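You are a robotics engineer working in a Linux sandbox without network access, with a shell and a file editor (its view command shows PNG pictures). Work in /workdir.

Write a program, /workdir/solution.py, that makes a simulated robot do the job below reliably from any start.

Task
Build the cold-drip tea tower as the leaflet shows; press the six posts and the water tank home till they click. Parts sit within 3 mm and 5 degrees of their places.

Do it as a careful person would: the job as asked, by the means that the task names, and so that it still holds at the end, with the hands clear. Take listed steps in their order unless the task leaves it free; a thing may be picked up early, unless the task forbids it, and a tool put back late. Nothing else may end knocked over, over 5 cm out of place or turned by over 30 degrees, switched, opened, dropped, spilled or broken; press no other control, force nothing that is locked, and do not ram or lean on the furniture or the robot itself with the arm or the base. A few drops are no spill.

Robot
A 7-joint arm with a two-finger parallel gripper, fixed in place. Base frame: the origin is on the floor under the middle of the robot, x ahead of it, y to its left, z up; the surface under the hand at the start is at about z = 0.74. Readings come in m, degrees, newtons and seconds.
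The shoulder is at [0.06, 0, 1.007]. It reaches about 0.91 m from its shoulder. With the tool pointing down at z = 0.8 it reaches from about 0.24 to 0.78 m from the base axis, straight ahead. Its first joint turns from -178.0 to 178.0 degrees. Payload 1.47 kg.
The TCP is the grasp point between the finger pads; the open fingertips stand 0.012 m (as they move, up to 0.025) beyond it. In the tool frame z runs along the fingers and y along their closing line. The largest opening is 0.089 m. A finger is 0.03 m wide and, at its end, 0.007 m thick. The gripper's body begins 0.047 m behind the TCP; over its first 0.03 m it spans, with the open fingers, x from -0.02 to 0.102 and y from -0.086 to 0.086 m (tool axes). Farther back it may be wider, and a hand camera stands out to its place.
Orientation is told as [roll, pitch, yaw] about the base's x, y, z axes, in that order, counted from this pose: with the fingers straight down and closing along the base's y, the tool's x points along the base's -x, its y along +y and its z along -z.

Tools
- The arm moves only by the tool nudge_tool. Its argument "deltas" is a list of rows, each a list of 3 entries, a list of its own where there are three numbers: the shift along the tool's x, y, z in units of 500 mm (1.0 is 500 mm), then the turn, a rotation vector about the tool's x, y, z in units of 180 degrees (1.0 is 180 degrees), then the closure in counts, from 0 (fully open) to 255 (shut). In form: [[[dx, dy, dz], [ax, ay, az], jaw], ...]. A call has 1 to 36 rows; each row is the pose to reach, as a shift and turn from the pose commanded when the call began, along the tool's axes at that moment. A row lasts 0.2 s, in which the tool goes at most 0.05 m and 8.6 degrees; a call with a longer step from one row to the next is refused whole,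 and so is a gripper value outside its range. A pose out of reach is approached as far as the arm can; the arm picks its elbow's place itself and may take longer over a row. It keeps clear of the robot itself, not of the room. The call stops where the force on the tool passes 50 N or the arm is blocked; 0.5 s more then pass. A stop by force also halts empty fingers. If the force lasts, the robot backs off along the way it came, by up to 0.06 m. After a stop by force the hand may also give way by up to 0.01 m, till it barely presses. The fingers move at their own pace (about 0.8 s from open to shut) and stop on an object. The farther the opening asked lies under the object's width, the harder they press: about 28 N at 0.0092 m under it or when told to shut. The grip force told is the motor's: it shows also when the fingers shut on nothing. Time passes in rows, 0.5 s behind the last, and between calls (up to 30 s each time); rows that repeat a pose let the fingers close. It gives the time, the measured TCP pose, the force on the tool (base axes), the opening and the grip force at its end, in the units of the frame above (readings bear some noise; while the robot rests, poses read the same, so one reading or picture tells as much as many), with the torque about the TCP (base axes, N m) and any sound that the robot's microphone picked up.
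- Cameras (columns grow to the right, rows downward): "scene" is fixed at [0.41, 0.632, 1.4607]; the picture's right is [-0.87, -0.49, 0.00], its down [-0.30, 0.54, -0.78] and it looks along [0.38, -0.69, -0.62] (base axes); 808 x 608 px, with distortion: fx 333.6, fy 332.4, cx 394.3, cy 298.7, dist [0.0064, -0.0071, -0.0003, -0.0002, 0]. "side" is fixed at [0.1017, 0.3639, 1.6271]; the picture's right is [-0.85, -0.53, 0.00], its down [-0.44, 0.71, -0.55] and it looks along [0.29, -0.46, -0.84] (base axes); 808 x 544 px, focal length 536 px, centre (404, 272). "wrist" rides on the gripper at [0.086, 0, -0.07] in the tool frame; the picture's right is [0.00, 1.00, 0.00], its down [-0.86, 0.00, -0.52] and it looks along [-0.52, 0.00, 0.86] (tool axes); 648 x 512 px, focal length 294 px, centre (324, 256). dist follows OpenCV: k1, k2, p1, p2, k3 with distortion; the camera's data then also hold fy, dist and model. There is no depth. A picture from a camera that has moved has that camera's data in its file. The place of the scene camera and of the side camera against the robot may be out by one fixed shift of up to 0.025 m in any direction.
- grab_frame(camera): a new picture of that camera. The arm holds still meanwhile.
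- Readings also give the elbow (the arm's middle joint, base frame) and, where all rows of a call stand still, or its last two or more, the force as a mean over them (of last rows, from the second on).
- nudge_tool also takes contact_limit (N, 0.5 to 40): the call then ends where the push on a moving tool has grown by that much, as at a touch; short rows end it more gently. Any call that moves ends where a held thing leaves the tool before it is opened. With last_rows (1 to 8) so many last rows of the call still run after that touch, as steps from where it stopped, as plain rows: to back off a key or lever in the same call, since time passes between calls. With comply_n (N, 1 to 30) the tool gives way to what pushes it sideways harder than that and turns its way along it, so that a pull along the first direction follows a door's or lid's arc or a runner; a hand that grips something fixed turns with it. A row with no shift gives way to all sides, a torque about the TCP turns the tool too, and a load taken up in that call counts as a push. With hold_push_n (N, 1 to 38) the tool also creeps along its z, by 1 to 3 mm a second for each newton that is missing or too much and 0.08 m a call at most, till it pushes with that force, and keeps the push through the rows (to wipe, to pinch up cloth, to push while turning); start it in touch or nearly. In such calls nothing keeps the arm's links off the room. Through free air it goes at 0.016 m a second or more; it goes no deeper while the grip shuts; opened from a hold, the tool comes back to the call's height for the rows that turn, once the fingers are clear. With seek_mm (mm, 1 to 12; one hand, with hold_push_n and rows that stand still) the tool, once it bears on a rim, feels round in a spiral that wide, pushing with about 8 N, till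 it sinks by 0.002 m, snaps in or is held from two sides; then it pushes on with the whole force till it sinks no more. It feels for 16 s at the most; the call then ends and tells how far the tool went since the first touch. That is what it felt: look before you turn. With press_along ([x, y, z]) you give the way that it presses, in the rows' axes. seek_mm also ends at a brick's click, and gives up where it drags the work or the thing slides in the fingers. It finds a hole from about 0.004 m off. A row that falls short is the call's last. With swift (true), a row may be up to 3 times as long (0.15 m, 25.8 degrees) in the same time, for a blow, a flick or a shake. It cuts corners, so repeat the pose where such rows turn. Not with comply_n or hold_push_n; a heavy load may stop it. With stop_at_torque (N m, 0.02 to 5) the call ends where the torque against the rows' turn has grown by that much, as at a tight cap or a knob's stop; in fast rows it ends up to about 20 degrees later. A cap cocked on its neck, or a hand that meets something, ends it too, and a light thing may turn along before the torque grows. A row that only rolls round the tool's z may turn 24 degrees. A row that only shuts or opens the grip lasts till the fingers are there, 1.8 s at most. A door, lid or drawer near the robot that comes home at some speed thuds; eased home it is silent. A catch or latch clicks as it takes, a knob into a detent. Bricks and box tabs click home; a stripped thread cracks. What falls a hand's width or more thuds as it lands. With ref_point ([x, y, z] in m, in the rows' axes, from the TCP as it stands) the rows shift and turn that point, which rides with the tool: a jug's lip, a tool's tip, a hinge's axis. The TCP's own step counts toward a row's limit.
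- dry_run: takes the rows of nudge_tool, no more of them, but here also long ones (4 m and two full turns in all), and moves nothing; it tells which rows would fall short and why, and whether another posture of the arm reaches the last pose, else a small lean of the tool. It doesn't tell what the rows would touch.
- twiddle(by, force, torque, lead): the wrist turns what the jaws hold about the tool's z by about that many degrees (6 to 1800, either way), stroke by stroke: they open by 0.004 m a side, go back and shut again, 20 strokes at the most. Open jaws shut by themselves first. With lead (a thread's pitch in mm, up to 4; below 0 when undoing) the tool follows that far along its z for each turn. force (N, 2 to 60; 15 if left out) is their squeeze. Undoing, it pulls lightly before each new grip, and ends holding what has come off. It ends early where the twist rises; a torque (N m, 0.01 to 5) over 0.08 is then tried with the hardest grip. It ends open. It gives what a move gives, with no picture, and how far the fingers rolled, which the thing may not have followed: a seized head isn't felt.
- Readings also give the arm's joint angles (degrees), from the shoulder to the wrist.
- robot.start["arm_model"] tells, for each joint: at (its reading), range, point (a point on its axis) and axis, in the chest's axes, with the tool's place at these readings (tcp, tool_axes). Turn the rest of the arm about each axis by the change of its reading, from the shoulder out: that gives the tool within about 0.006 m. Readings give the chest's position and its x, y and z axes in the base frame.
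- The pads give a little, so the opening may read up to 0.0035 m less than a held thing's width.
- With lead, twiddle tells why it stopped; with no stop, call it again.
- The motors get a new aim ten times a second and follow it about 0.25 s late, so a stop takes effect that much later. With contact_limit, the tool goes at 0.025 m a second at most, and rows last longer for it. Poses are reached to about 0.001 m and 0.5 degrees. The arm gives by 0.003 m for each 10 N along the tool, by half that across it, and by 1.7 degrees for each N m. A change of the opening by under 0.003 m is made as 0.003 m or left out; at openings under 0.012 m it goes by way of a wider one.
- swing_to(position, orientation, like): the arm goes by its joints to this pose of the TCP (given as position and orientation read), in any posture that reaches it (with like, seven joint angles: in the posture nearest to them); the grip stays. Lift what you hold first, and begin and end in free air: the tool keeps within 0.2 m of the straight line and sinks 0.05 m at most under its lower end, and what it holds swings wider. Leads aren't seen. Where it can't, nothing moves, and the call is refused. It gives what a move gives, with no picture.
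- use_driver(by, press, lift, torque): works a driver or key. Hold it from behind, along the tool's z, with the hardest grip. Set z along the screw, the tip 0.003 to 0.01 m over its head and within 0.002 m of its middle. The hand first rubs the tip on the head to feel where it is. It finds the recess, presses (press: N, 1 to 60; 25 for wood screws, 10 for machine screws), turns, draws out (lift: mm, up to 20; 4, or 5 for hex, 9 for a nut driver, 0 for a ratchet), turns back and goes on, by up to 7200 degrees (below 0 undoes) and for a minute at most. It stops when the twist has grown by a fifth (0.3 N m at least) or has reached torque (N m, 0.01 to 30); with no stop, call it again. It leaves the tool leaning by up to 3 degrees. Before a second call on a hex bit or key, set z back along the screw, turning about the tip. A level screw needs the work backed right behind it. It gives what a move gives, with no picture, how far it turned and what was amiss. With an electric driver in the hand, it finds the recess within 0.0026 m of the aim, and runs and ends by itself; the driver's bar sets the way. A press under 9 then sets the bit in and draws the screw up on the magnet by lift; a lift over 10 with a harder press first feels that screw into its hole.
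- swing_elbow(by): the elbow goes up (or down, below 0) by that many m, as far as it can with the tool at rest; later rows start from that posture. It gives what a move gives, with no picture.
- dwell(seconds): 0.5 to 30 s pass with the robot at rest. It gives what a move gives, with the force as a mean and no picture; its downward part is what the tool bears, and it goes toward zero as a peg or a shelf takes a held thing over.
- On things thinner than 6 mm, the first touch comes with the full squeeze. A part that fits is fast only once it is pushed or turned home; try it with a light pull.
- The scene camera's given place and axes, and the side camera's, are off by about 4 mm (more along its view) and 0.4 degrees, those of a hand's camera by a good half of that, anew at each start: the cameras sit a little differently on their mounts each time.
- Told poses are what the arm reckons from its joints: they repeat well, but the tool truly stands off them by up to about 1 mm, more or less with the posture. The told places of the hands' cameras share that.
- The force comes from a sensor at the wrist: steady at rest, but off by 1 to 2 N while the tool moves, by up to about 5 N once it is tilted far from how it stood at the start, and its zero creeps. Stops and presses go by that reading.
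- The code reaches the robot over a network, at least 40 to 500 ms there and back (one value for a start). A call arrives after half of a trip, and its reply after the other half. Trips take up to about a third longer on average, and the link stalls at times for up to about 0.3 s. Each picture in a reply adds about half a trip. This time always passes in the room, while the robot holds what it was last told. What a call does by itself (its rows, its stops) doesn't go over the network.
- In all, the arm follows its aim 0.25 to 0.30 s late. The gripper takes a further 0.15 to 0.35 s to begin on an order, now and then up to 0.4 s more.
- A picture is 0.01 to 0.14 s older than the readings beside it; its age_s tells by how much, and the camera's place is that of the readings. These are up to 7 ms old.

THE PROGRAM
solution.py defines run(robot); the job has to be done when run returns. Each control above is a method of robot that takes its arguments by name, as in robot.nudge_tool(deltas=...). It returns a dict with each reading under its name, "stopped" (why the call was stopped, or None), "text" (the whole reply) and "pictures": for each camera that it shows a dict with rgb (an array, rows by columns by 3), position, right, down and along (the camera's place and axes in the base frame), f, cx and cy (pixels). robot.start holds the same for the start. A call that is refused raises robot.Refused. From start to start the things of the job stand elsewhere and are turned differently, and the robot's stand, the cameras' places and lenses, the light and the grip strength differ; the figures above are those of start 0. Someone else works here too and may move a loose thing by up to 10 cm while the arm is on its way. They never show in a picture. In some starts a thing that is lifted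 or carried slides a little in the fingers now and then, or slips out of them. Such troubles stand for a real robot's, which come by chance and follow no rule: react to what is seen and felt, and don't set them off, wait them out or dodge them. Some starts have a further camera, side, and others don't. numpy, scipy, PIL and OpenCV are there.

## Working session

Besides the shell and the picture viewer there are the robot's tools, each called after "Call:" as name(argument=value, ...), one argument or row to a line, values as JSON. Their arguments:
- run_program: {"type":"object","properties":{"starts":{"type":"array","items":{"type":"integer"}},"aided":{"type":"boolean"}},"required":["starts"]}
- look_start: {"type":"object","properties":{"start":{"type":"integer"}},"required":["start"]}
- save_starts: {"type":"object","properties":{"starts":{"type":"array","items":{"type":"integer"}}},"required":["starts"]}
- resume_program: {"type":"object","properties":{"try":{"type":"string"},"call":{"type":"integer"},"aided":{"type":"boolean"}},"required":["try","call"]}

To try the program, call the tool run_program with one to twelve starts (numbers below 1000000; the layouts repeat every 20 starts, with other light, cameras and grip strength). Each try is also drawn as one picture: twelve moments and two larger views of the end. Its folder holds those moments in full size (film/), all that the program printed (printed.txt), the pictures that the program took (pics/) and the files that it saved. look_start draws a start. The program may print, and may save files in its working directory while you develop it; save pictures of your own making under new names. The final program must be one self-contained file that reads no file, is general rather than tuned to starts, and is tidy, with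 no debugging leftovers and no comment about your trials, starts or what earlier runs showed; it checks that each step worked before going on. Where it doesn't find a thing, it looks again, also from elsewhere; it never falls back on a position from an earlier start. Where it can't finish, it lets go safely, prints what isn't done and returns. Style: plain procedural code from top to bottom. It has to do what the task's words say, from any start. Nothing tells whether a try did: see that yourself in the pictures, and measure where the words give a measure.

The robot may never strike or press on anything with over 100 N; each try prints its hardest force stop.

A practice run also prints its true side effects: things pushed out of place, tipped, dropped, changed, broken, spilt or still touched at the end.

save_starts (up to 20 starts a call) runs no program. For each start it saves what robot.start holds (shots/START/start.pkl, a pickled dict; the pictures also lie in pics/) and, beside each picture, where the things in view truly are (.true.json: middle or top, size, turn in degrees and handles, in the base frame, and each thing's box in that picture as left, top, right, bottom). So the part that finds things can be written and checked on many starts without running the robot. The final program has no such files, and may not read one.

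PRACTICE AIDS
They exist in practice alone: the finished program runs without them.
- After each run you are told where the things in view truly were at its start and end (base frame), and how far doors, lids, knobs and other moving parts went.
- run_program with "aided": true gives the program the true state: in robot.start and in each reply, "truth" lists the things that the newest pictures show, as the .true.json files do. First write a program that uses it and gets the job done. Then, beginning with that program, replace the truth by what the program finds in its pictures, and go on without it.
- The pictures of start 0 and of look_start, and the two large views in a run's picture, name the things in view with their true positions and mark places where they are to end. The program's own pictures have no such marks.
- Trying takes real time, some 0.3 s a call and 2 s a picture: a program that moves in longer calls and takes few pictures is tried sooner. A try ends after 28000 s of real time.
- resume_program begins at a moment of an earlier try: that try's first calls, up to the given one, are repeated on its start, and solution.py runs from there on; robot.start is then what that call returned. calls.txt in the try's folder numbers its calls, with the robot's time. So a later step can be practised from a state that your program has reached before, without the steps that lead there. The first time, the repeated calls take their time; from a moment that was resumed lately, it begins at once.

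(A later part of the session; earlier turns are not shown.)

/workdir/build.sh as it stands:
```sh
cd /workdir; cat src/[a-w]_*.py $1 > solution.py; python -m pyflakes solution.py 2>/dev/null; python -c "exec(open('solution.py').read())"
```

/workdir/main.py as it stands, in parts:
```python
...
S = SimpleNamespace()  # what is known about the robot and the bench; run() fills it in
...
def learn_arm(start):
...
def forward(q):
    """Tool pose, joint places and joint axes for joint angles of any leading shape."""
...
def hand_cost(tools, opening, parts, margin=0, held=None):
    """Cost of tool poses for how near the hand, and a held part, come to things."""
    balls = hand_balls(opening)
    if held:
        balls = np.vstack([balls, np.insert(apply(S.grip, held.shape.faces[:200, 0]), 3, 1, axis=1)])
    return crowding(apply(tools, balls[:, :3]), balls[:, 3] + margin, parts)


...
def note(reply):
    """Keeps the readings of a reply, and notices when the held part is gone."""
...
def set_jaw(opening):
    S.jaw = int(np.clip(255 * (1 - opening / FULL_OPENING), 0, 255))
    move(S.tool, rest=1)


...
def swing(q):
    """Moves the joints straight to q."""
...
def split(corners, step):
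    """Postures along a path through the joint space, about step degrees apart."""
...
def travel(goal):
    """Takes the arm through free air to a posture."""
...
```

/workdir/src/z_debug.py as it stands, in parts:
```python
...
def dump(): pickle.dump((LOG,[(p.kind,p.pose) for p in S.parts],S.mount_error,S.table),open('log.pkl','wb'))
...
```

Call:
run_program(
  starts=[70,74,65,63,72,77],
  aided=true,
)

```text
start 70: the program ran to its end; ended at 2460 s after 1405 calls; force stops 0; side effects: none; picture: runs/015_start70/film.png
truly, at the start (base frame, m): tower foot middle [0.403, 0.441, 0.751], turned 68.0 degrees; small carafe middle [0.174, 0.38, 0.779], turned -25.0 degrees; large oak shelf middle [0.247, 0.638, 0.747], turned -58.0 degrees; amber brewing glass middle [0.74, 0.342, 0.765], turned -55.0 degrees; steel infuser middle [0.577, 0.014, 0.763], turned -53.0 degrees; drip dish middle [0.378, 0.155, 0.748], turned -67.0 degrees; small oak shelf middle [0.517, 0.189, 0.747], turned -40.0 degrees; drip nozzle middle [0.823, 0.363, 0.753], turned 109.0 degrees; tank lid middle [0.246, 0.28, 0.753], turned -174.0 degrees; thick post middle [0.098, 0.558, 0.808], turned -51.0 degrees; thick post middle [0.13, 0.517, 0.808], turned -51.0 degrees; thick post middle [0.163, 0.477, 0.808], turned -51.0 degrees; thin post middle [0.054, 0.523, 0.8], turned -51.0 degrees; thin post middle [0.087, 0.483, 0.8], turned -51.0 degrees; thin post middle [0.119, 0.442, 0.8], turned -51.0 degrees; water tank middle [0.524, 0.194, 0.784], turned -4.0 degrees
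truly, at the end (base frame, m): tower foot middle [0.403, 0.441, 0.751], turned 68.0 degrees; small carafe middle [0.402, 0.44, 0.794], turned 118.0 degrees; large oak shelf middle [0.417, 0.451, 0.868], turned -52.0 degrees; amber brewing glass middle [0.465, 0.284, 0.766], turned 91.0 degrees; steel infuser middle [0.577, 0.014, 0.763], turned -53.0 degrees; drip dish middle [0.378, 0.155, 0.748], turned -67.0 degrees; small oak shelf middle [0.517, 0.189, 0.747], turned -40.0 degrees; drip nozzle middle [0.823, 0.363, 0.753], turned 109.0 degrees; tank lid middle [0.246, 0.28, 0.753], turned -174.0 degrees; thick post middle [0.34, 0.466, 0.812], turned -44.0 degrees; thick post middle [0.412, 0.373, 0.812], turned -133.0 degrees; thick post middle [0.456, 0.482, 0.812], turned -73.0 degrees; thin post middle [0.054, 0.523, 0.8], turned -51.0 degrees; thin post middle [0.087, 0.483, 0.8], turned -51.0 degrees; thin post middle [0.119, 0.442, 0.8], turned -51.0 degrees; water tank middle [0.524, 0.194, 0.784], turned -4.0 degrees
Trying again: the carafe slipped out of the fingers.
Trying again: there is no free way for the arm.
Trying again: there is no free way for the arm.
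Trying again: there is no free way for the arm.
Trying again: there is no free way for the arm.
Trying again: there is no free way for the arm.
Trying again: there is no free way for the arm.
Trying again: there is no free way for the arm.
Trying again: there is no free way for the arm.
Trying again: there is no free way for the arm.
Stopping: the amber glass could not be put in. Not built in: amber glass, infuser, dish, thin post, thin post, thin post, small shelf, nozzle, tank, lid.
real time 2336

start 74: the program ran to its end; ended at 1452 s after 1028 calls; force stops 0; side effects: none; picture: runs/015_start74/film.png
truly, at the start (base frame, m): tower foot middle [0.484, 0.273, 0.751], turned -36.0 degrees; small carafe middle [0.308, 0.196, 0.779], turned 124.0 degrees; large oak shelf middle [0.386, 0.573, 0.747], turned -64.0 degrees; amber brewing glass middle [0.65, 0.106, 0.775], turned -21.0 degrees; steel infuser middle [0.73, 0.035, 0.763], turned -45.0 degrees; drip dish middle [0.566, -0.05, 0.748], turned -46.0 degrees; small oak shelf middle [0.74, -0.124, 0.747], turned -169.0 degrees; drip nozzle middle [0.658, 0.342, 0.761], turned 44.0 degrees; tank lid middle [0.469, 0.059, 0.753], turned 28.0 degrees; thick post middle [0.175, 0.414, 0.808], turned -25.0 degrees; thick post middle [0.222, 0.392, 0.808], turned -25.0 degrees; thick post middle [0.27, 0.37, 0.808], turned -25.0 degrees; thin post middle [0.152, 0.363, 0.8], turned -25.0 degrees; thin post middle [0.199, 0.341, 0.8], turned -25.0 degrees; thin post middle [0.246, 0.319, 0.8], turned -25.0 degrees; water tank middle [0.566, -0.048, 0.783], turned 150.0 degrees
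truly, at the end (base frame, m): tower foot middle [0.484, 0.273, 0.751], turned -37.0 degrees; small carafe middle [0.484, 0.274, 0.794], turned 124.0 degrees; large oak shelf middle [0.495, 0.288, 0.868], turned -37.0 degrees; amber brewing glass middle [0.484, 0.274, 0.888], turned 2.0 degrees; steel infuser middle [0.483, 0.274, 0.911], turned -22.0 degrees; drip dish middle [0.483, 0.275, 0.936], turned -7.0 degrees; small oak shelf middle [0.489, 0.263, 0.965], turned -156.0 degrees; drip nozzle middle [0.49, 0.274, 0.972], turned 85.0 degrees; tank lid middle [0.484, 0.275, 1.058], turned 68.0 degrees; thick post middle [0.525, 0.328, 0.812], turned -32.0 degrees; thick post middle [0.511, 0.211, 0.812], turned -76.0 degrees; thick post middle [0.417, 0.281, 0.812], turned -16.0 degrees; thin post middle [0.512, 0.311, 0.917], turned -62.0 degrees; thin post middle [0.502, 0.232, 0.917], turned -76.0 degrees; thin post middle [0.439, 0.279, 0.917], turned 180.0 degrees; water tank middle [0.484, 0.274, 1.016], turned -71.0 degrees
Trying again: the carafe is no longer where it was.
The tower is built.
real time 1547

start 65: the program ran to its end; ended at 1314 s after 830 calls; force stops 0; side effects: none; picture: runs/015_start65/film.png
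truly, at the start (base frame, m): tower foot middle [0.5, 0.046, 0.751], turned 131.0 degrees; small carafe middle [0.343, 0.461, 0.779], turned -177.0 degrees; large oak shelf middle [0.565, 0.266, 0.747], turned -5.0 degrees; amber brewing glass middle [0.671, -0.129, 0.767], turned 126.0 degrees; steel infuser middle [0.345, -0.393, 0.763], turned -70.0 degrees; drip dish middle [0.446, -0.393, 0.748], turned 10.0 degrees; small oak shelf middle [0.436, -0.205, 0.747], turned -82.0 degrees; drip nozzle middle [0.675, -0.254, 0.761], turned 54.0 degrees; tank lid middle [0.303, -0.144, 0.753], turned -80.0 degrees; thick post middle [0.425, 0.343, 0.808], turned -84.0 degrees; thick post middle [0.43, 0.291, 0.808], turned -84.0 degrees; thick post middle [0.435, 0.24, 0.808], turned -84.0 degrees; thin post middle [0.369, 0.337, 0.8], turned -84.0 degrees; thin post middle [0.374, 0.286, 0.8], turned -84.0 degrees; thin post middle [0.38, 0.234, 0.8], turned -84.0 degrees; water tank middle [0.348, -0.254, 0.769], turned 133.0 degrees
truly, at the end (base frame, m): tower foot middle [0.5, 0.047, 0.751], turned 131.0 degrees; small carafe middle [0.5, 0.047, 0.794], turned 134.0 degrees; large oak shelf middle [0.496, 0.065, 0.868], turned 11.0 degrees; amber brewing glass middle [0.5, 0.048, 0.888], turned -122.0 degrees; steel infuser middle [0.499, 0.048, 0.911], turned -30.0 degrees; drip dish middle [0.498, 0.049, 0.936], turned 36.0 degrees; small oak shelf middle [0.511, 0.044, 0.965], turned -109.0 degrees; drip nozzle middle [0.505, 0.052, 0.972], turned 128.0 degrees; tank lid middle [0.499, 0.048, 1.058], turned -69.0 degrees; thick post middle [0.564, 0.024, 0.812], turned -121.0 degrees; thick post middle [0.448, 0.002, 0.812], turned -133.0 degrees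; thick post middle [0.487, 0.114, 0.812], turned -89.0 degrees; thin post middle [0.543, 0.032, 0.917], turned -163.0 degrees; thin post middle [0.465, 0.017, 0.917], turned 48.0 degrees; thin post middle [0.491, 0.093, 0.917], turned -59.0 degrees; water tank middle [0.5, 0.048, 1.016], turned 114.0 degrees
solution.py:1303: UserWarning: Gimbal lock detected. Setting third angle to zero since it is not possible to uniquely determine all angles.
  travel(near_posture(pose((depth + 30) * UP) @ tools[best], postures[best]))
The tower is built.
real time 1392

start 63: the program ran to its end; ended at 1435 s after 835 calls; force stops 0; side effects: none; picture: runs/015_start63/film.png
truly, at the start (base frame, m): tower foot middle [0.612, 0.033, 0.751], turned 95.0 degrees; small carafe middle [0.454, 0.168, 0.779], turned -86.0 degrees; large oak shelf middle [0.641, 0.371, 0.747], turned -141.0 degrees; amber brewing glass middle [0.695, -0.392, 0.775], turned -21.0 degrees; steel infuser middle [0.547, -0.281, 0.763], turned -90.0 degrees; drip dish middle [0.377, -0.299, 0.748], turned 80.0 degrees; small oak shelf middle [0.501, -0.141, 0.747], turned -9.0 degrees; drip nozzle middle [0.482, -0.367, 0.761], turned -27.0 degrees; tank lid middle [0.434, 0.014, 0.753], turned -153.0 degrees; thick post middle [0.446, 0.437, 0.808], turned -83.0 degrees; thick post middle [0.453, 0.386, 0.808], turned -83.0 degrees; thick post middle [0.459, 0.334, 0.808], turned -83.0 degrees; thin post middle [0.39, 0.43, 0.8], turned -83.0 degrees; thin post middle [0.397, 0.378, 0.8], turned -83.0 degrees; thin post middle [0.404, 0.327, 0.8], turned -83.0 degrees; water tank middle [0.506, -0.238, 0.77], turned -58.0 degrees
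truly, at the end (base frame, m): tower foot middle [0.613, 0.033, 0.751], turned 95.0 degrees; small carafe middle [0.613, 0.032, 0.794], turned -96.0 degrees; large oak shelf middle [0.622, 0.018, 0.868], turned -145.0 degrees; amber brewing glass middle [0.613, 0.032, 0.888], turned 59.0 degrees; steel infuser middle [0.613, 0.032, 0.911], turned -66.0 degrees; drip dish middle [0.613, 0.031, 0.936], turned 135.0 degrees; small oak shelf middle [0.617, 0.043, 0.965], turned -25.0 degrees; drip nozzle middle [0.617, 0.032, 0.972], turned 94.0 degrees; tank lid middle [0.612, 0.031, 1.058], turned -87.0 degrees; thick post middle [0.652, -0.022, 0.812], turned -149.0 degrees; thick post middle [0.545, 0.027, 0.812], turned -164.0 degrees; thick post middle [0.641, 0.095, 0.812], turned -108.0 degrees; thin post middle [0.639, -0.005, 0.917], turned 118.0 degrees; thin post middle [0.567, 0.028, 0.917], turned -163.0 degrees; thin post middle [0.632, 0.074, 0.917], turned -93.0 degrees; water tank middle [0.611, 0.031, 1.016], turned 48.0 degrees
The tower is built.
real time 1546

start 72: the program ran to its end; ended at 1493 s after 981 calls; force stops 0; side effects: none; picture: runs/015_start72/film.png
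truly, at the start (base frame, m): tower foot middle [0.523, -0.069, 0.751], turned -164.0 degrees; small carafe middle [0.348, -0.091, 0.779], turned 162.0 degrees; large oak shelf middle [0.524, 0.204, 0.747], turned 60.0 degrees; amber brewing glass middle [0.713, -0.53, 0.775], turned -176.0 degrees; steel infuser middle [0.715, -0.402, 0.763], turned 156.0 degrees; drip dish middle [0.312, -0.441, 0.748], turned -126.0 degrees; small oak shelf middle [0.469, -0.301, 0.747], turned 86.0 degrees; drip nozzle middle [0.481, -0.583, 0.761], turned -139.0 degrees; tank lid middle [0.345, -0.224, 0.753], turned 12.0 degrees; thick post middle [0.346, 0.22, 0.808], turned -80.0 degrees; thick post middle [0.355, 0.169, 0.808], turned -80.0 degrees; thick post middle [0.364, 0.118, 0.808], turned -80.0 degrees; thin post middle [0.291, 0.21, 0.8], turned -80.0 degrees; thin post middle [0.3, 0.159, 0.8], turned -80.0 degrees; thin post middle [0.309, 0.108, 0.8], turned -80.0 degrees; water tank middle [0.345, -0.311, 0.769], turned 94.0 degrees
truly, at the end (base frame, m): tower foot middle [0.523, -0.069, 0.751], turned -164.0 degrees; small carafe middle [0.523, -0.069, 0.794], turned 148.0 degrees; large oak shelf middle [0.506, -0.065, 0.868], turned 76.0 degrees; amber brewing glass middle [0.524, -0.068, 0.888], turned 140.0 degrees; steel infuser middle [0.524, -0.068, 0.911], turned -112.0 degrees; drip dish middle [0.524, -0.067, 0.936], turned -78.0 degrees; small oak shelf middle [0.527, -0.081, 0.965], turned -164.0 degrees; drip nozzle middle [0.519, -0.073, 0.972], turned -45.0 degrees; tank lid middle [0.524, -0.068, 1.058], turned 12.0 degrees; thick post middle [0.57, -0.021, 0.812], turned -140.0 degrees; thick post middle [0.541, -0.135, 0.812],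 turned -123.0 degrees; thick post middle [0.457, -0.053, 0.812], turned -109.0 degrees; thin post middle [0.536, -0.114, 0.917], turned 162.0 degrees; thin post middle [0.479, -0.058, 0.917], turned -168.0 degrees; thin post middle [0.555, -0.036, 0.917], turned -109.0 degrees; water tank middle [0.523, -0.069, 1.016], turned -146.0 degrees
Trying again: the thick post slipped out of the fingers.
Trying again: the dish slipped out of the fingers.
The tower is built.
real time 1566

start 77: the program ran to its end; ended at 1481 s after 824 calls; force stops 0; side effects: none; picture: runs/015_start77/film.png
truly, at the start (base frame, m): tower foot middle [0.461, 0.28, 0.751], turned 134.0 degrees; small carafe middle [0.29, 0.667, 0.779], turned -176.0 degrees; large oak shelf middle [0.437, 0.601, 0.747], turned 32.0 degrees; amber brewing glass middle [0.612, 0.545, 0.775], turned -158.0 degrees; steel infuser middle [0.746, 0.064, 0.763], turned -13.0 degrees; drip dish middle [0.65, 0.029, 0.748], turned -91.0 degrees; small oak shelf middle [0.647, 0.223, 0.747], turned -49.0 degrees; drip nozzle middle [0.537, 0.44, 0.761], turned 100.0 degrees; tank lid middle [0.542, 0.101, 0.753], turned 72.0 degrees; thick post middle [0.299, 0.521, 0.808], turned -44.0 degrees; thick post middle [0.337, 0.485, 0.808], turned -44.0 degrees; thick post middle [0.374, 0.449, 0.808], turned -44.0 degrees; thin post middle [0.26, 0.48, 0.8], turned -44.0 degrees; thin post middle [0.298, 0.445, 0.8], turned -44.0 degrees; thin post middle [0.336, 0.409, 0.8], turned -44.0 degrees; water tank middle [0.714, 0.152, 0.77], turned 39.0 degrees
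truly, at the end (base frame, m): tower foot middle [0.461, 0.28, 0.751], turned 134.0 degrees; small carafe middle [0.462, 0.281, 0.794], turned 169.0 degrees; large oak shelf middle [0.457, 0.298, 0.868], turned 14.0 degrees; amber brewing glass middle [0.461, 0.282, 0.888], turned -117.0 degrees; steel infuser middle [0.46, 0.283, 0.911], turned 65.0 degrees; drip dish middle [0.46, 0.283, 0.936], turned -62.0 degrees; small oak shelf middle [0.458, 0.293, 0.965], turned 14.0 degrees; drip nozzle middle [0.466, 0.286, 0.972], turned 134.0 degrees; tank lid middle [0.461, 0.283, 1.058], turned 71.0 degrees; thick post middle [0.445, 0.346, 0.812], turned -74.0 degrees; thick post middle [0.413, 0.233, 0.812], turned -134.0 degrees; thick post middle [0.527, 0.262, 0.812], turned -104.0 degrees; thin post middle [0.45, 0.326, 0.917], turned -75.0 degrees; thin post middle [0.505, 0.269, 0.917], turned -123.0 degrees; thin post middle [0.428, 0.249, 0.917], turned 46.0 degrees; water tank middle [0.461, 0.282, 1.016], turned 159.0 degrees
Trying again: the fingers did not close on the dish.
The tower is built.
real time 1545
```

```bash
cd /workdir; grep -v "^ *[0-9]* *#" runs/015_start70/log.txt | cut -c1-210 | sed -n '1,45p;95,150p'
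```

```text
 104 inspect small shelf 0.52->0.53 moved 0.6 tilt 0 [510. 179. 747.] [21, 22] ERR [ 0.9 -0.7 -0.1] tilt 0/0
 152 inspect thick post 0.55->0.49 moved 0.5 tilt 0 [ 99. 557. 806.] [23, 24] ERR [ 1.2 -0.5  0.1] tilt 0/0
 160 inspect thick post 0.51->0.53 moved 0.5 tilt 0 [164. 476. 806.] [25, 26] ERR [ 1.2 -0.9  0.2] tilt 0/0
 190 inspect thick post 0.55->0.51 moved 0.5 tilt 0 [100. 557. 806.] [27, 28] ERR [ 1.6 -0.6  0.2] tilt 0/0
 219 inspect thick post 0.51->0.56 moved 0.7 tilt 0 [132. 517. 805.] [29, 30] ERR [ 1.7 -0.1 -0.1] tilt 0/0
 248 inspect thin post 0.52->0.57 moved 0.8 tilt 0 [120. 441. 799.] [31, 32] ERR [ 1.3 -0.8  0.1] tilt 0/0
 274 inspect thin post 0.49->0.51 moved 0.4 tilt 0 [ 88. 482. 800.] [33, 34] ERR [ 0.8 -0.9  0.4] tilt 0/0
 294 inspect thin post 0.47->0.53 moved 0.5 tilt 0 [ 56. 523. 799.] [35, 36] ERR [ 1.6 -0.3  0.1] tilt 0/0
 329 inspect tank 0.47->0.42 moved 0.3 tilt 90 [524. 192. 784.] [37, 38] ERR [ 1.7 -0.9 -0.3] tilt 90/90
 368 inspect carafe 0.34->0.39 moved 0.6 tilt 0 [175. 379. 772.] [39, 40] ERR [ 0.8 -0.8 -0.5] tilt 0/0
 373 stock table 739.5 [-1.4 -0.  -3.6 -0.1  0.  -0.1] foot 0.72 large 0.66 small 0.53 lid 0.68 thick 0.53 thick 0.51 thick 0.56 thin  0.57 thin  0.51 thin  0.53 infus 0.61 nozzl 0.66 tank 0.42 dish 0.78 amber 
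 373 == carafe (call 130)
 383 inspect carafe 0.39->0.40 moved 0.4 tilt 0 [175. 379. 772.] [41, 42] ERR [ 0.8 -0.6 -0.2] tilt 0/0
 385 plan carafe cost 1.0 tilt 0 open 75 [ 73.   6.  -0. 144.  -0.  30. 103.] 
 395   approach [20  6  0] False off [1.2 0.2 0.4] 0.2 F [0.1, 0.4, 0.3]
 404  took: v43 fit 0.50/0.49 shift [-0.2  0.4 -0.2] w 52.1
 409 PRINT Trying again: the carafe slipped out of the fingers.
 409 == carafe (call 154)
 412    TRUTH moved small carafe [174. 380. 779.] [294. 413. 766.]
 418 inspect carafe 0.40->0.42 moved 126.4 tilt 90 [298. 406. 764.] [44, 45] ERR [ 4.2 -0.5 -2.4] tilt 90/90
 419 plan carafe cost 10.9 tilt 75 open 75 [ 68.  24.  -1. 118. -25.  50.  -0.] 
 429   approach [20  6  0] False off [ 0.1 -0.4 -0. ] 0.2 F [-0.2, 0.2, 0.0]
 436  took: v46 fit 0.43/0.44 shift [-2.3 -1.6  0.3] w 51.7
 451  grip v47 fits [4.5 5.6 3.6 3.8 3.6] change [-0.3 -0.2 -3.9] [-0.  -1.3 -0. ] ERR [ 1.6 -0.9 -1.8] tilt 2/1
 451  tower v47 True fits 0.44 0.45 change [-0.  -0.2] 1.56 ERR [ 0.8 -1.6 -0.5] tilt 0/0
 454   approach [14] False off [ 0.4 -0.  13.8] 0.4 F [0.1, 0.3, -0.8]
 461  grip v48 fits [5.9 5.9 3.7 3.2 4. ] change [ 0.2  0.1 -0.1] [-0.   0.1 -0. ] ERR [ 1.5 -1.  -1.5] tilt 0/0
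 461  tower v48 True fits 0.59 0.60 change [0.2 0.2] -1.44 ERR [ 0.9 -1.5 -0.5] tilt 0/0
 477   approach [ 8.   5.   2.5 -2.  -7. ] True off [-0.   0.9 -0.3] 0.2 F [0.2, 0.0, 0.9]
 482    TRUTH moved small carafe [403. 440. 808.] [402. 440. 794.]
 482  tower v49 True fits 0.68 0.68 change [0.1 0.1] -0.13 ERR [ 1.1 -1.4 -0.5] tilt 0/0
 482  seat True True fits 0.48 0.48 [-0.6  0.3 -0.2  0.1 -0.  -0. ] ERR [ 2.5 -0.9 -0.7] tilt 0/0
 482 == thick post (call 198)
 484 plan thick post cost 2.1 tilt 15 open 43 [ 71.  13.   1. 122.  20.  48.  73.] 
 501 inspect thick post 0.53->0.49 moved 0.6 tilt 0 [164. 476. 805.] [50, 51] ERR [ 0.8 -0.5 -0.1] tilt 0/0
 567  find_tower [-0.4  0.1 -0.  -0.  -0.   0. ]
 596 inspect small shelf 0.52->0.49 moved 0.7 tilt 0 [510. 179. 747.] [72, 73] ERR [ 0.8 -0.8 -0.1] tilt 0/0
 609 inspect small shelf 0.23->0.21 moved 5.2 tilt 14 [614. 349. 765.] [74, 75] ERR [ 98.4 171.7  17.2] tilt 14/0
 620 inspect small shelf 0.23->0.23 moved 50.2 tilt 22 [114. 506. 776.] [76, 77] ERR [-402.7  328.6   31.9] tilt 22/0
 634 inspect small shelf 0.20->0.23 moved 10.1 tilt 0 [ 797. -178.  755.] [78, 79] ERR [ 278.9 -355.5    8.5] tilt 0/0
 664 inspect thick post 0.54->0.49 moved 0.2 tilt 0 [ 99. 558. 806.] [80, 81] ERR [ 1.  -0.3  0.2] tilt 0/0
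 673 inspect thick post 0.47->0.54 moved 0.7 tilt 0 [164. 476. 805.] [82, 83] ERR [ 0.9 -0.6 -0.1] tilt 0/0
 694 inspect thick post 0.54->0.53 moved 0.2 tilt 0 [ 99. 558. 806.] [84, 85] ERR [ 1.  -0.2  0.2] tilt 0/0
 711 inspect thick post 0.49->0.52 moved 0.6 tilt 0 [131. 517. 805.] [86, 87] ERR [ 1.4 -1.  -0.1] tilt 0/0
 726 inspect thin post 0.56->0.57 moved 0.6 tilt 0 [120. 442. 800.] [88, 89] ERR [ 1.2 -0.4  0.3] tilt 0/0
 993  seat True True fits 0.79 0.78 [ 0.6 -0.3 -1.   0.1  0.3 -0. ] ERR [ 0.5 -0.  -0.8] tilt 0/0
 993 == large shelf (call 505)
1002 inspect large shelf 0.67->0.68 moved 0.4 tilt 0 [234. 628. 747.] [114, 115] ERR [ 1.6 -0.8 -0.1] tilt 0/0
1002 plan large shelf cost 1.2 tilt 0 open 50 [72. 58.  0. 61. -0. 60. 40.] 
1011   approach [20  6  0] False off [ 0.7 -0.7 -0.2] 0.0 F [0.7, 0.4, 0.4]
1019  took: v116 fit 0.89/0.88 shift [-0.1  0.2  0. ] w 27.9
1034  grip v117 fits [4.5 7.8 8.2 6.1 6.4] change [ 0.7 -0.2  3.2] [ 0.   3.6 -0. ] ERR [ 1.4 -0.4 -0.4] tilt 4/4
1034  tower v117 True fits 0.68 0.77 change [ 0.1 -0. ] 0.21 ERR [ 0.7 -1.6 -0.5] tilt 0/0
1038   approach [20.2] False off [-0.2  0.1 19.9] 0.2 F [0.7, 0.5, -0.4]
1048  grip v118 fits [8.3 8.3 7.2 4.  3.9] change [-0.1 -0.   0.1] [ 0.  -0.1 -0. ] ERR [ 0.9 -1.2 -0.2] tilt 0/0
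1048  tower v118 True fits 0.71 0.81 change [-0.1 -0.1] -0.00 ERR [ 0.6 -1.7 -0.5] tilt 0/0
1069   approach [14.2 11.2  5.6 -2.  -7. ] True off [-0.1  0.3 -0.3] 0.1 F [0.5, 1.4, 0.8]
1074  tower v119 True fits 0.67 0.78 change [0.2 0.2] 0.06 ERR [ 0.8 -1.5 -0.5] tilt 0/0
1075  seat True True fits 0.78 0.78 [-0.6 -0.3 -0.6 -0.   0.1  0. ] ERR [ 0.5 -1.3 -1.1] tilt 0/0
1075 == amber glass (call 555)
1086 plan amber glass cost 13.4 tilt 105 open 74 [ 26.  71.   0.  42.   3.  52. -11.] ('REST', array([492.2, 272. , 765.5]), np.float64(89.99999999999999))
1103 inspect amber glass 0.57->0.53 moved 1.2 tilt 89 [745. 344. 765.] [120, 121] ERR [ 0.6 -1.3 -0.2] tilt 89/90
1113 plan amber glass cost 13.3 tilt 105 open 74 [ 26.  70.   0.  44.   3.  50. -10.] ('REST', array([492.2, 272. , 765.5]), np.float64(89.99999999999999))
1130   approach [20  6  0] False off [ 0.4 -0.   0.3] 0.4 F [0.8, 0.5, 0.3]
1137  took: v122 fit 0.49/0.54 shift [ 0.3 -0.  -0.3] w 51.2
1152  grip v123 fits [3.9 5.3 3.5 4.  3.1] change [-2.6  0.1  2.6] [-0.   1.5  0. ] ERR [ 2.  -1.7 -1.4] tilt 89/90
1154   approach [22] False off [ 0.4  0.3 22.1] 0.3 F [0.8, 0.5, -0.4]
1165   approach [  8   2  -4 -10] True off [ 0.5  0.2 -0.7] 0.2 F [0.6, 0.6, 0.8]
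1168 == amber glass (call 597)
1173    TRUTH moved amber brewing glass [458. 273. 810.] [457. 276. 766.]
1177 inspect amber glass 0.53->0.50 moved 2.1 tilt 90 [453. 274. 764.] [124, 125] ERR [ 0.7 -1.8 -1.7] tilt 90/90
1178 plan amber glass cost 2.9 tilt 30 open 74 [ 67.  46.  -0. 140.  65. -62.   5.] 
1192   approach [20  6  0] False off [ 0.3  0.1 -0.3] 0.4 F [0.8, 0.6, -0.1]
1201  took: v126 fit 0.43/0.50 shift [ 0.9  0.3 -0.2] w 51.2
1205    REFUSED swing_to it found no way there; nothing moved [ 72.   8.  -3. 138.  92. -54. -41.] [ 57.   8.  -1. 124.  64.   9.  24.] [430. 480. 950.]
1206    REFUSED swing_to it found no way there; nothing moved [ 72.   8.  -3. 138.  92. -54. -41.] [ 56.   9.  -1. 124.  64.   9.  24.] [430. 480. 950.]
1206    REFUSED swing_to it found no way there; nothing moved [ 72.   8.  -3. 138.  92. -54. -41.] [ 56.   9.  -1. 124.  64.   9.  24.] [430. 480. 950.]
1207    REFUSED swing_to it found no way there; nothing moved [ 72.   8.  -3. 138.  92. -54. -41.] [ 56.   9.  -1. 124.  64.   9.  24.] [430. 480. 950.]
1209    REFUSED swing_to it found no way there; nothing moved [ 71.   3.  -2. 133.  99. -55. -54.] [ 56.   5.  -1. 119.  66.   9.  20.] [ 450.  490. 1040.]
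1210    REFUSED swing_to it found no way there; nothing moved [ 71.   3.  -2. 133.  99. -55. -54.] [ 56.   6.  -1. 121.  67.   9.  18.] [ 440.  490. 1000.]
1211    REFUSED swing_to it found no way there; nothing moved [ 71.   3.  -2. 133.  99. -55. -54.] [ 56.   6.  -1. 121.  67.   9.  18.] [ 440.  490. 1000.]
1212    REFUSED swing_to it found no way there; nothing moved [ 71.   3.  -2. 133.  99. -55. -54.] [ 56.   6.  -1. 121.  67.   9.  18.] [ 440.  490. 1000.]
1212    REFUSED swing_to it found no way there; nothing moved [ 71.   3.  -2. 133.  99. -55. -54.] [ 56.   5.  -1. 119.  66.   9.  20.] [ 450.  490. 1040.]
1214    REFUSED swing_to it found no way there; nothing moved [ 70.  -1.  -2. 126. 105. -57. -65.] [ 60.   1.  -1. 117.  80. -15. -11.] [ 480.  440. 1120.]
1214 PRINT Trying again: there is no free way for the arm.
1221  grip v127 fits [6.6 6.4 5.  4.9 3.8] change [-0.5  0.3 -0.3] [-0.1  0.   0. ] ERR [ 1.6 -1.  -2.3] tilt 90/91
1224   approach [22] False off [ 0.1 -0.3 21.3] 0.2 F [0.6, 0.6, -0.7]
1235   approach [  8   2  -4 -10] True off [0.6 0.5 0.1] 0.2 F [0.6, 0.6, 0.2]
1237 == amber glass (call 639)
1241    TRUTH moved amber brewing glass [457. 275. 811.] [458. 275. 766.]
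1249 inspect amber glass 0.50->0.55 moved 1.7 tilt 90 [455. 274. 765.] [128, 129] ERR [ 1.6 -1.3 -0.8] tilt 90/90
1250 plan amber glass cost 3.2 tilt 30 open 74 [ 67.  45.  -0. 140.  64. -61.   5.] 
1260   approach [20  6  0] False off [-0.5  0.4  0.3] 0.1 F [0.5, 0.6, 0.1]
1266  took: v130 fit 0.42/0.49 shift [ 0.5 -0.1 -0.3] w 51.7
1268    REFUSED swing_to it found no way there; nothing moved [ 71.   7.  -3. 137.  94. -53. -43.] [ 57.   8.  -1. 124.  64.   9.  24.] [430. 470. 960.]
1269    REFUSED swing_to it found no way there; nothing moved [ 71.   7.  -3. 137.  94. -53. -43.] [ 56.   8.  -1. 124.  64.   9.  24.] [430. 480. 960.]
1269    REFUSED swing_to it found no way there; nothing moved [ 71.   7.  -3. 137.  94. -53. -43.] [ 56.   8.  -1. 124.  64.   9.  24.] [430. 480. 960.]
1270    REFUSED swing_to it found no way there; nothing moved [ 71.   7.  -3. 137.  94. -53. -43.] [ 56.   8.  -1. 124.  64.   9.  24.] [430. 480. 960.]
1272    REFUSED swing_to it found no way there; nothing moved [ 71.   2.  -2. 132. 101. -54. -55.] [ 56.   5.  -1. 118.  66.   9.  20.] [ 450.  490. 1040.]
1273    REFUSED swing_to it found no way there; nothing moved [ 71.   2.  -2. 132. 101. -54. -55.] [ 56.   6.  -1. 121.  68.   9.  17.] [ 440.  490. 1010.]
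1273    REFUSED swing_to it found no way there; nothing moved [ 71.   2.  -2. 132. 101. -54. -55.] [ 56.   6.  -1. 121.  68.   9.  17.] [ 440.  490. 1010.]
```

View /workdir/runs/015_start70/film.png

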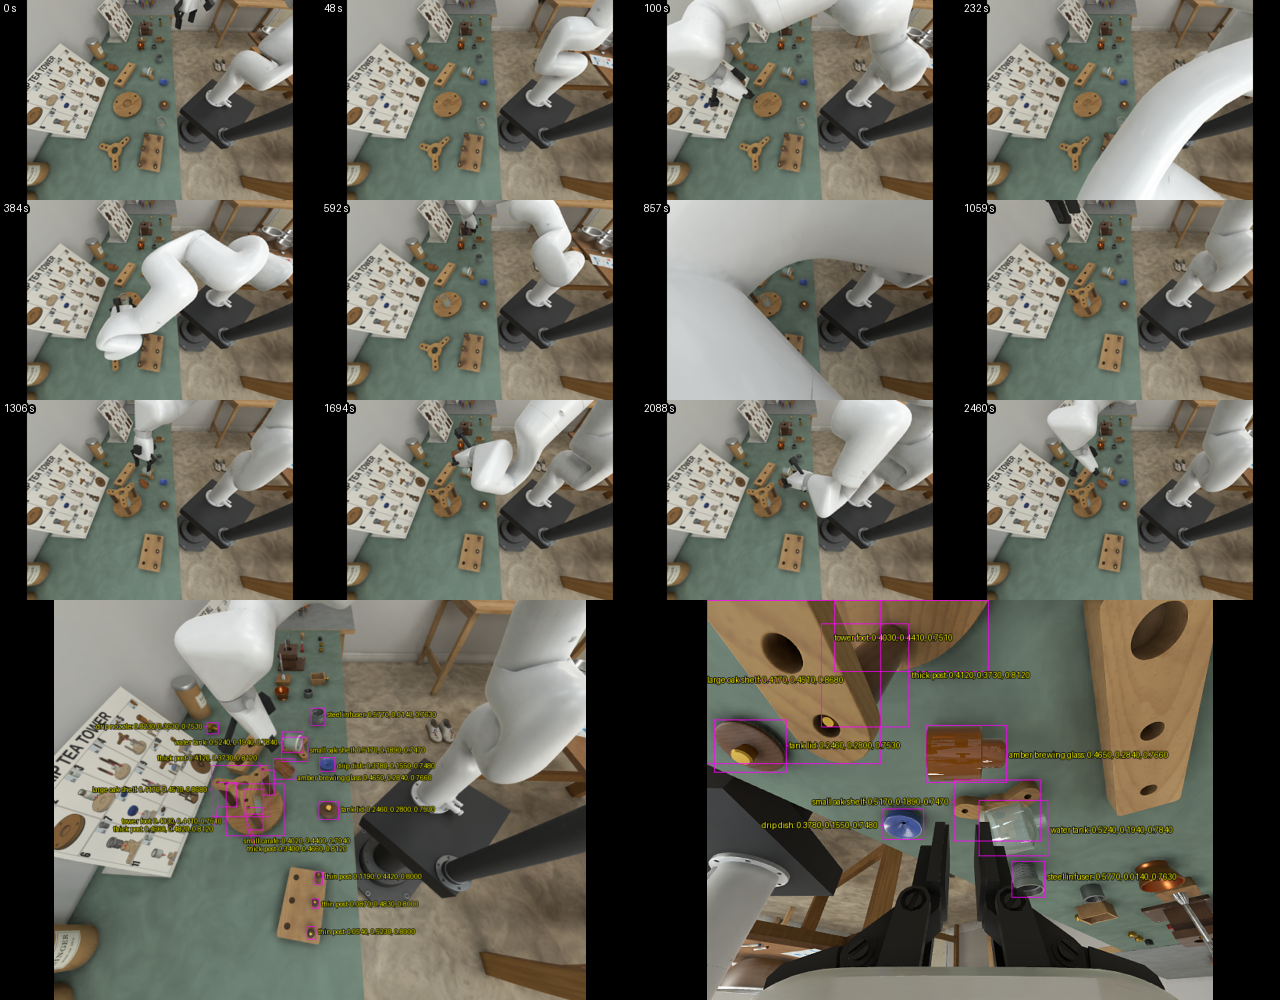

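```bash
cd /workdir; head -5 runs/015_start70/calls.txt | cut -c1-300; ls runs/015_start70 | head; grep -h REFUSED runs/01[345]*/log.txt | awk '{$1="";print}' | cut -c1-200 | sort -u | awk 'NR%4==0' | head -60
```

```text
1 2.0 s nudge_tool
2 4.5 s swing_to
3 7.0 s swing_to
4 8.4 s dwell
5 8.7 s grab_frame
calls.txt
film
film.png
log.pkl
log.txt
pics
printed.txt
solution.py
state1072.pkl
state1115.pkl
 REFUSED swing_to it found no way there; nothing moved [ 33. 2. 10. 91. 168. -56. -130.] [ 31. 6. 7. 91. 131. -9. -63.] [ 630. 340. 1220.]
 REFUSED swing_to it found no way there; nothing moved [ 62. 8. 5. 102. 138. -21. -149.] [ 64. 7. 1. 101. 83. 9. -134.] [ 380. 600. 1190.]
 REFUSED swing_to it found no way there; nothing moved [ 69. -1. -2. 125. 107. -57. -67.] [ 60. 1. -1. 117. 81. -15. -12.] [ 490. 440. 1120.]
 REFUSED swing_to it found no way there; nothing moved [ 69. -5. -1. 142. 91. -49. -34.] [ 68. -1. -2. 130. 50. -13. -54.] [ 390. 500. 1070.]
 REFUSED swing_to it found no way there; nothing moved [ 69. -8. -1. 135. 100. -50. -48.] [ 67. -4. -1. 123. 56. -11. -65.] [ 400. 510. 1150.]
 REFUSED swing_to it found no way there; nothing moved [ 69. 3. -1. 132. 100. -55. -55.] [ 55. 5. -0. 119. 66. 9. 20.] [ 450. 490. 1040.]
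 REFUSED swing_to it found no way there; nothing moved [ 70. 3. -2. 132. 101. -55. -55.] [ 55. 5. -1. 118. 67. 9. 20.] [ 450. 490. 1040.]
 REFUSED swing_to it found no way there; nothing moved [ 70. 7. -2. 137. 93. -54. -43.] [ 56. 8. -1. 124. 64. 9. 24.] [430. 470. 960.]
 REFUSED swing_to it found no way there; nothing moved [ 71. 2. -2. 132. 101. -54. -55.] [ 56. 5. -1. 118. 66. 9. 20.] [ 450. 490. 1040.]
 REFUSED swing_to it found no way there; nothing moved [ 71. 3. -2. 133. 99. -55. -54.] [ 56. 6. -1. 121. 67. 9. 18.] [ 440. 490. 1000.]
 REFUSED swing_to it found no way there; nothing moved [ 71. 7. -1. 120. 87. -16. -94.] [ 69. -4. -1. 102. 44. 34. -93.] [ 240. 590. 1240.]
 REFUSED swing_to it found no way there; nothing moved [ 72. -4. -3. 141. 91. -50. -33.] [ 57. -1. -1. 127. 61. 9. 38.] [ 410. 470. 1020.]
 REFUSED swing_to it found no way there; nothing moved [ 72. 2. -4. 147. 82. -50. -19.] [ 58. 3. -2. 132. 58. -9. 43.] [460. 420. 990.]
 REFUSED swing_to it found no way there; nothing moved [-15. -16. 1. 140. -98. -38. 73.] [-20. -11. 1. 128. -55. -1. 79.] [ 630. -130. 1140.]
```

```bash
cd /workdir; cat > src/x_swing.py <<'E'


import pickle
def run(robot):
    S.robot, S.held, S.parts, S.clutter, S.clicked = robot, None, [], None, False
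    S.mount_error, S.table = np.eye(4), 740.0
    learn_arm(robot.start); note(robot.start); set_jaw(14)
    rng=np.random.default_rng(int(abs(S.q[0])*10)); out=[]
    travel(np.array([0,-5,0,110,0,50,0.]))
    lo=np.array([-50,-20,-15,80,-150,-70,-150]); hi=np.array([50,15,15,145,150,70,150])
    while len(out)<220:
        q=S.q+rng.uniform(-1,1,7)*(15,10,5,15,60,60,100)
        q=np.clip(q,lo,hi)
        ps=split([S.q,q],3); T=forward(ps)[0]
        if T[:,2,3].min()<1000 or T[:,0,3].max()>720 or hand_cost(T,14,[],20).max()>50: continue
        q0=S.q
        try: swing(q); ok=1
        except robot.Refused: ok=0
        except Trouble: ok=2
        out.append((q0,q,ok,S.q))
        pickle.dump(out,open('sw.pkl','wb'))
E
sh build.sh src/x_swing.py
```

```text
(no output)
```

Call:
run_program(
  starts=[60,61],
  aided=true,
)

```text
start 60: the program ran to its end; ended at 459 s after 223 calls; force stops 0; side effects: none; picture: runs/016_start60/film.png
truly, at the start (base frame, m): tower foot middle [0.421, -0.123, 0.751], turned 174.0 degrees; small carafe middle [0.271, -0.059, 0.779], turned 133.0 degrees; large oak shelf middle [0.541, 0.152, 0.747], turned 16.0 degrees; amber brewing glass middle [0.599, -0.298, 0.775], turned -60.0 degrees; steel infuser middle [0.354, -0.485, 0.763], turned 58.0 degrees; drip dish middle [0.442, -0.498, 0.748], turned 6.0 degrees; small oak shelf middle [0.397, -0.311, 0.747], turned 137.0 degrees; drip nozzle middle [0.232, -0.515, 0.761], turned 136.0 degrees; tank lid middle [0.271, -0.224, 0.753], turned 180.0 degrees; thick post middle [0.333, 0.197, 0.808], turned -82.0 degrees; thick post middle [0.34, 0.146, 0.808], turned -82.0 degrees; thick post middle [0.347, 0.094, 0.808], turned -82.0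 degrees; thin post middle [0.277, 0.19, 0.8], turned -82.0 degrees; thin post middle [0.284, 0.138, 0.8], turned -82.0 degrees; thin post middle [0.292, 0.087, 0.8], turned -82.0 degrees; water tank middle [0.267, -0.371, 0.769], turned -26.0 degrees
truly, at the end (base frame, m): tower foot middle [0.421, -0.123, 0.751], turned 174.0 degrees; small carafe middle [0.271, -0.059, 0.779], turned 133.0 degrees; large oak shelf middle [0.541, 0.152, 0.747], turned 16.0 degrees; amber brewing glass middle [0.599, -0.298, 0.775], turned -60.0 degrees; steel infuser middle [0.354, -0.485, 0.763], turned 58.0 degrees; drip dish middle [0.442, -0.498, 0.748], turned 6.0 degrees; small oak shelf middle [0.397, -0.311, 0.747], turned 137.0 degrees; drip nozzle middle [0.232, -0.515, 0.761], turned 136.0 degrees; tank lid middle [0.271, -0.224, 0.753], turned 180.0 degrees; thick post middle [0.333, 0.197, 0.808], turned -82.0 degrees; thick post middle [0.34, 0.146, 0.808], turned -82.0 degrees; thick post middle [0.347, 0.094, 0.808], turned -82.0 degrees; thin post middle [0.277, 0.19, 0.8], turned -82.0 degrees; thin post middle [0.284, 0.138, 0.8], turned -82.0 degrees; thin post middle [0.292, 0.087, 0.8], turned -82.0 degrees; water tank middle [0.267, -0.371, 0.769], turned -26.0 degrees

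start 61: the program ran to its end; ended at 499 s after 223 calls; force stops 0; side effects: none; picture: runs/016_start61/film.png
truly, at the start (base frame, m): tower foot middle [0.38, 0.249, 0.751], turned 49.0 degrees; small carafe middle [0.282, 0.365, 0.779], turned 160.0 degrees; large oak shelf middle [0.406, 0.536, 0.747], turned 112.0 degrees; amber brewing glass middle [0.618, 0.407, 0.775], turned 47.0 degrees; steel infuser middle [0.693, -0.012, 0.763], turned -101.0 degrees; drip dish middle [0.583, -0.024, 0.748], turned -51.0 degrees; small oak shelf middle [0.582, 0.17, 0.747], turned -125.0 degrees; drip nozzle middle [0.537, 0.385, 0.761], turned 21.0 degrees; tank lid middle [0.487, 0.091, 0.753], turned 1.0 degrees; thick post middle [0.126, 0.541, 0.808], turned -43.0 degrees; thick post middle [0.164, 0.505, 0.808], turned -43.0 degrees; thick post middle [0.202, 0.47, 0.808], turned -43.0 degrees; thin post middle [0.087, 0.5, 0.8], turned -43.0 degrees; thin post middle [0.125, 0.465, 0.8], turned -43.0 degrees; thin post middle [0.163, 0.429, 0.8], turned -43.0 degrees; water tank middle [0.769, 0.069, 0.769], turned -171.0 degrees
truly, at the end (base frame, m): tower foot middle [0.38, 0.249, 0.751], turned 49.0 degrees; small carafe middle [0.282, 0.365, 0.779], turned 160.0 degrees; large oak shelf middle [0.406, 0.536, 0.747], turned 112.0 degrees; amber brewing glass middle [0.618, 0.407, 0.775], turned 47.0 degrees; steel infuser middle [0.693, -0.012, 0.763], turned -101.0 degrees; drip dish middle [0.583, -0.024, 0.748], turned -51.0 degrees; small oak shelf middle [0.582, 0.17, 0.747], turned -125.0 degrees; drip nozzle middle [0.537, 0.385, 0.761], turned 21.0 degrees; tank lid middle [0.487, 0.091, 0.753], turned 1.0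 degrees; thick post middle [0.126, 0.541, 0.808], turned -43.0 degrees; thick post middle [0.164, 0.505, 0.808], turned -43.0 degrees; thick post middle [0.202, 0.47, 0.808], turned -43.0 degrees; thin post middle [0.087, 0.5, 0.8], turned -43.0 degrees; thin post middle [0.125, 0.465, 0.8], turned -43.0 degrees; thin post middle [0.163, 0.429, 0.8], turned -43.0 degrees; water tank middle [0.769, 0.069, 0.769], turned -171.0 degrees
```

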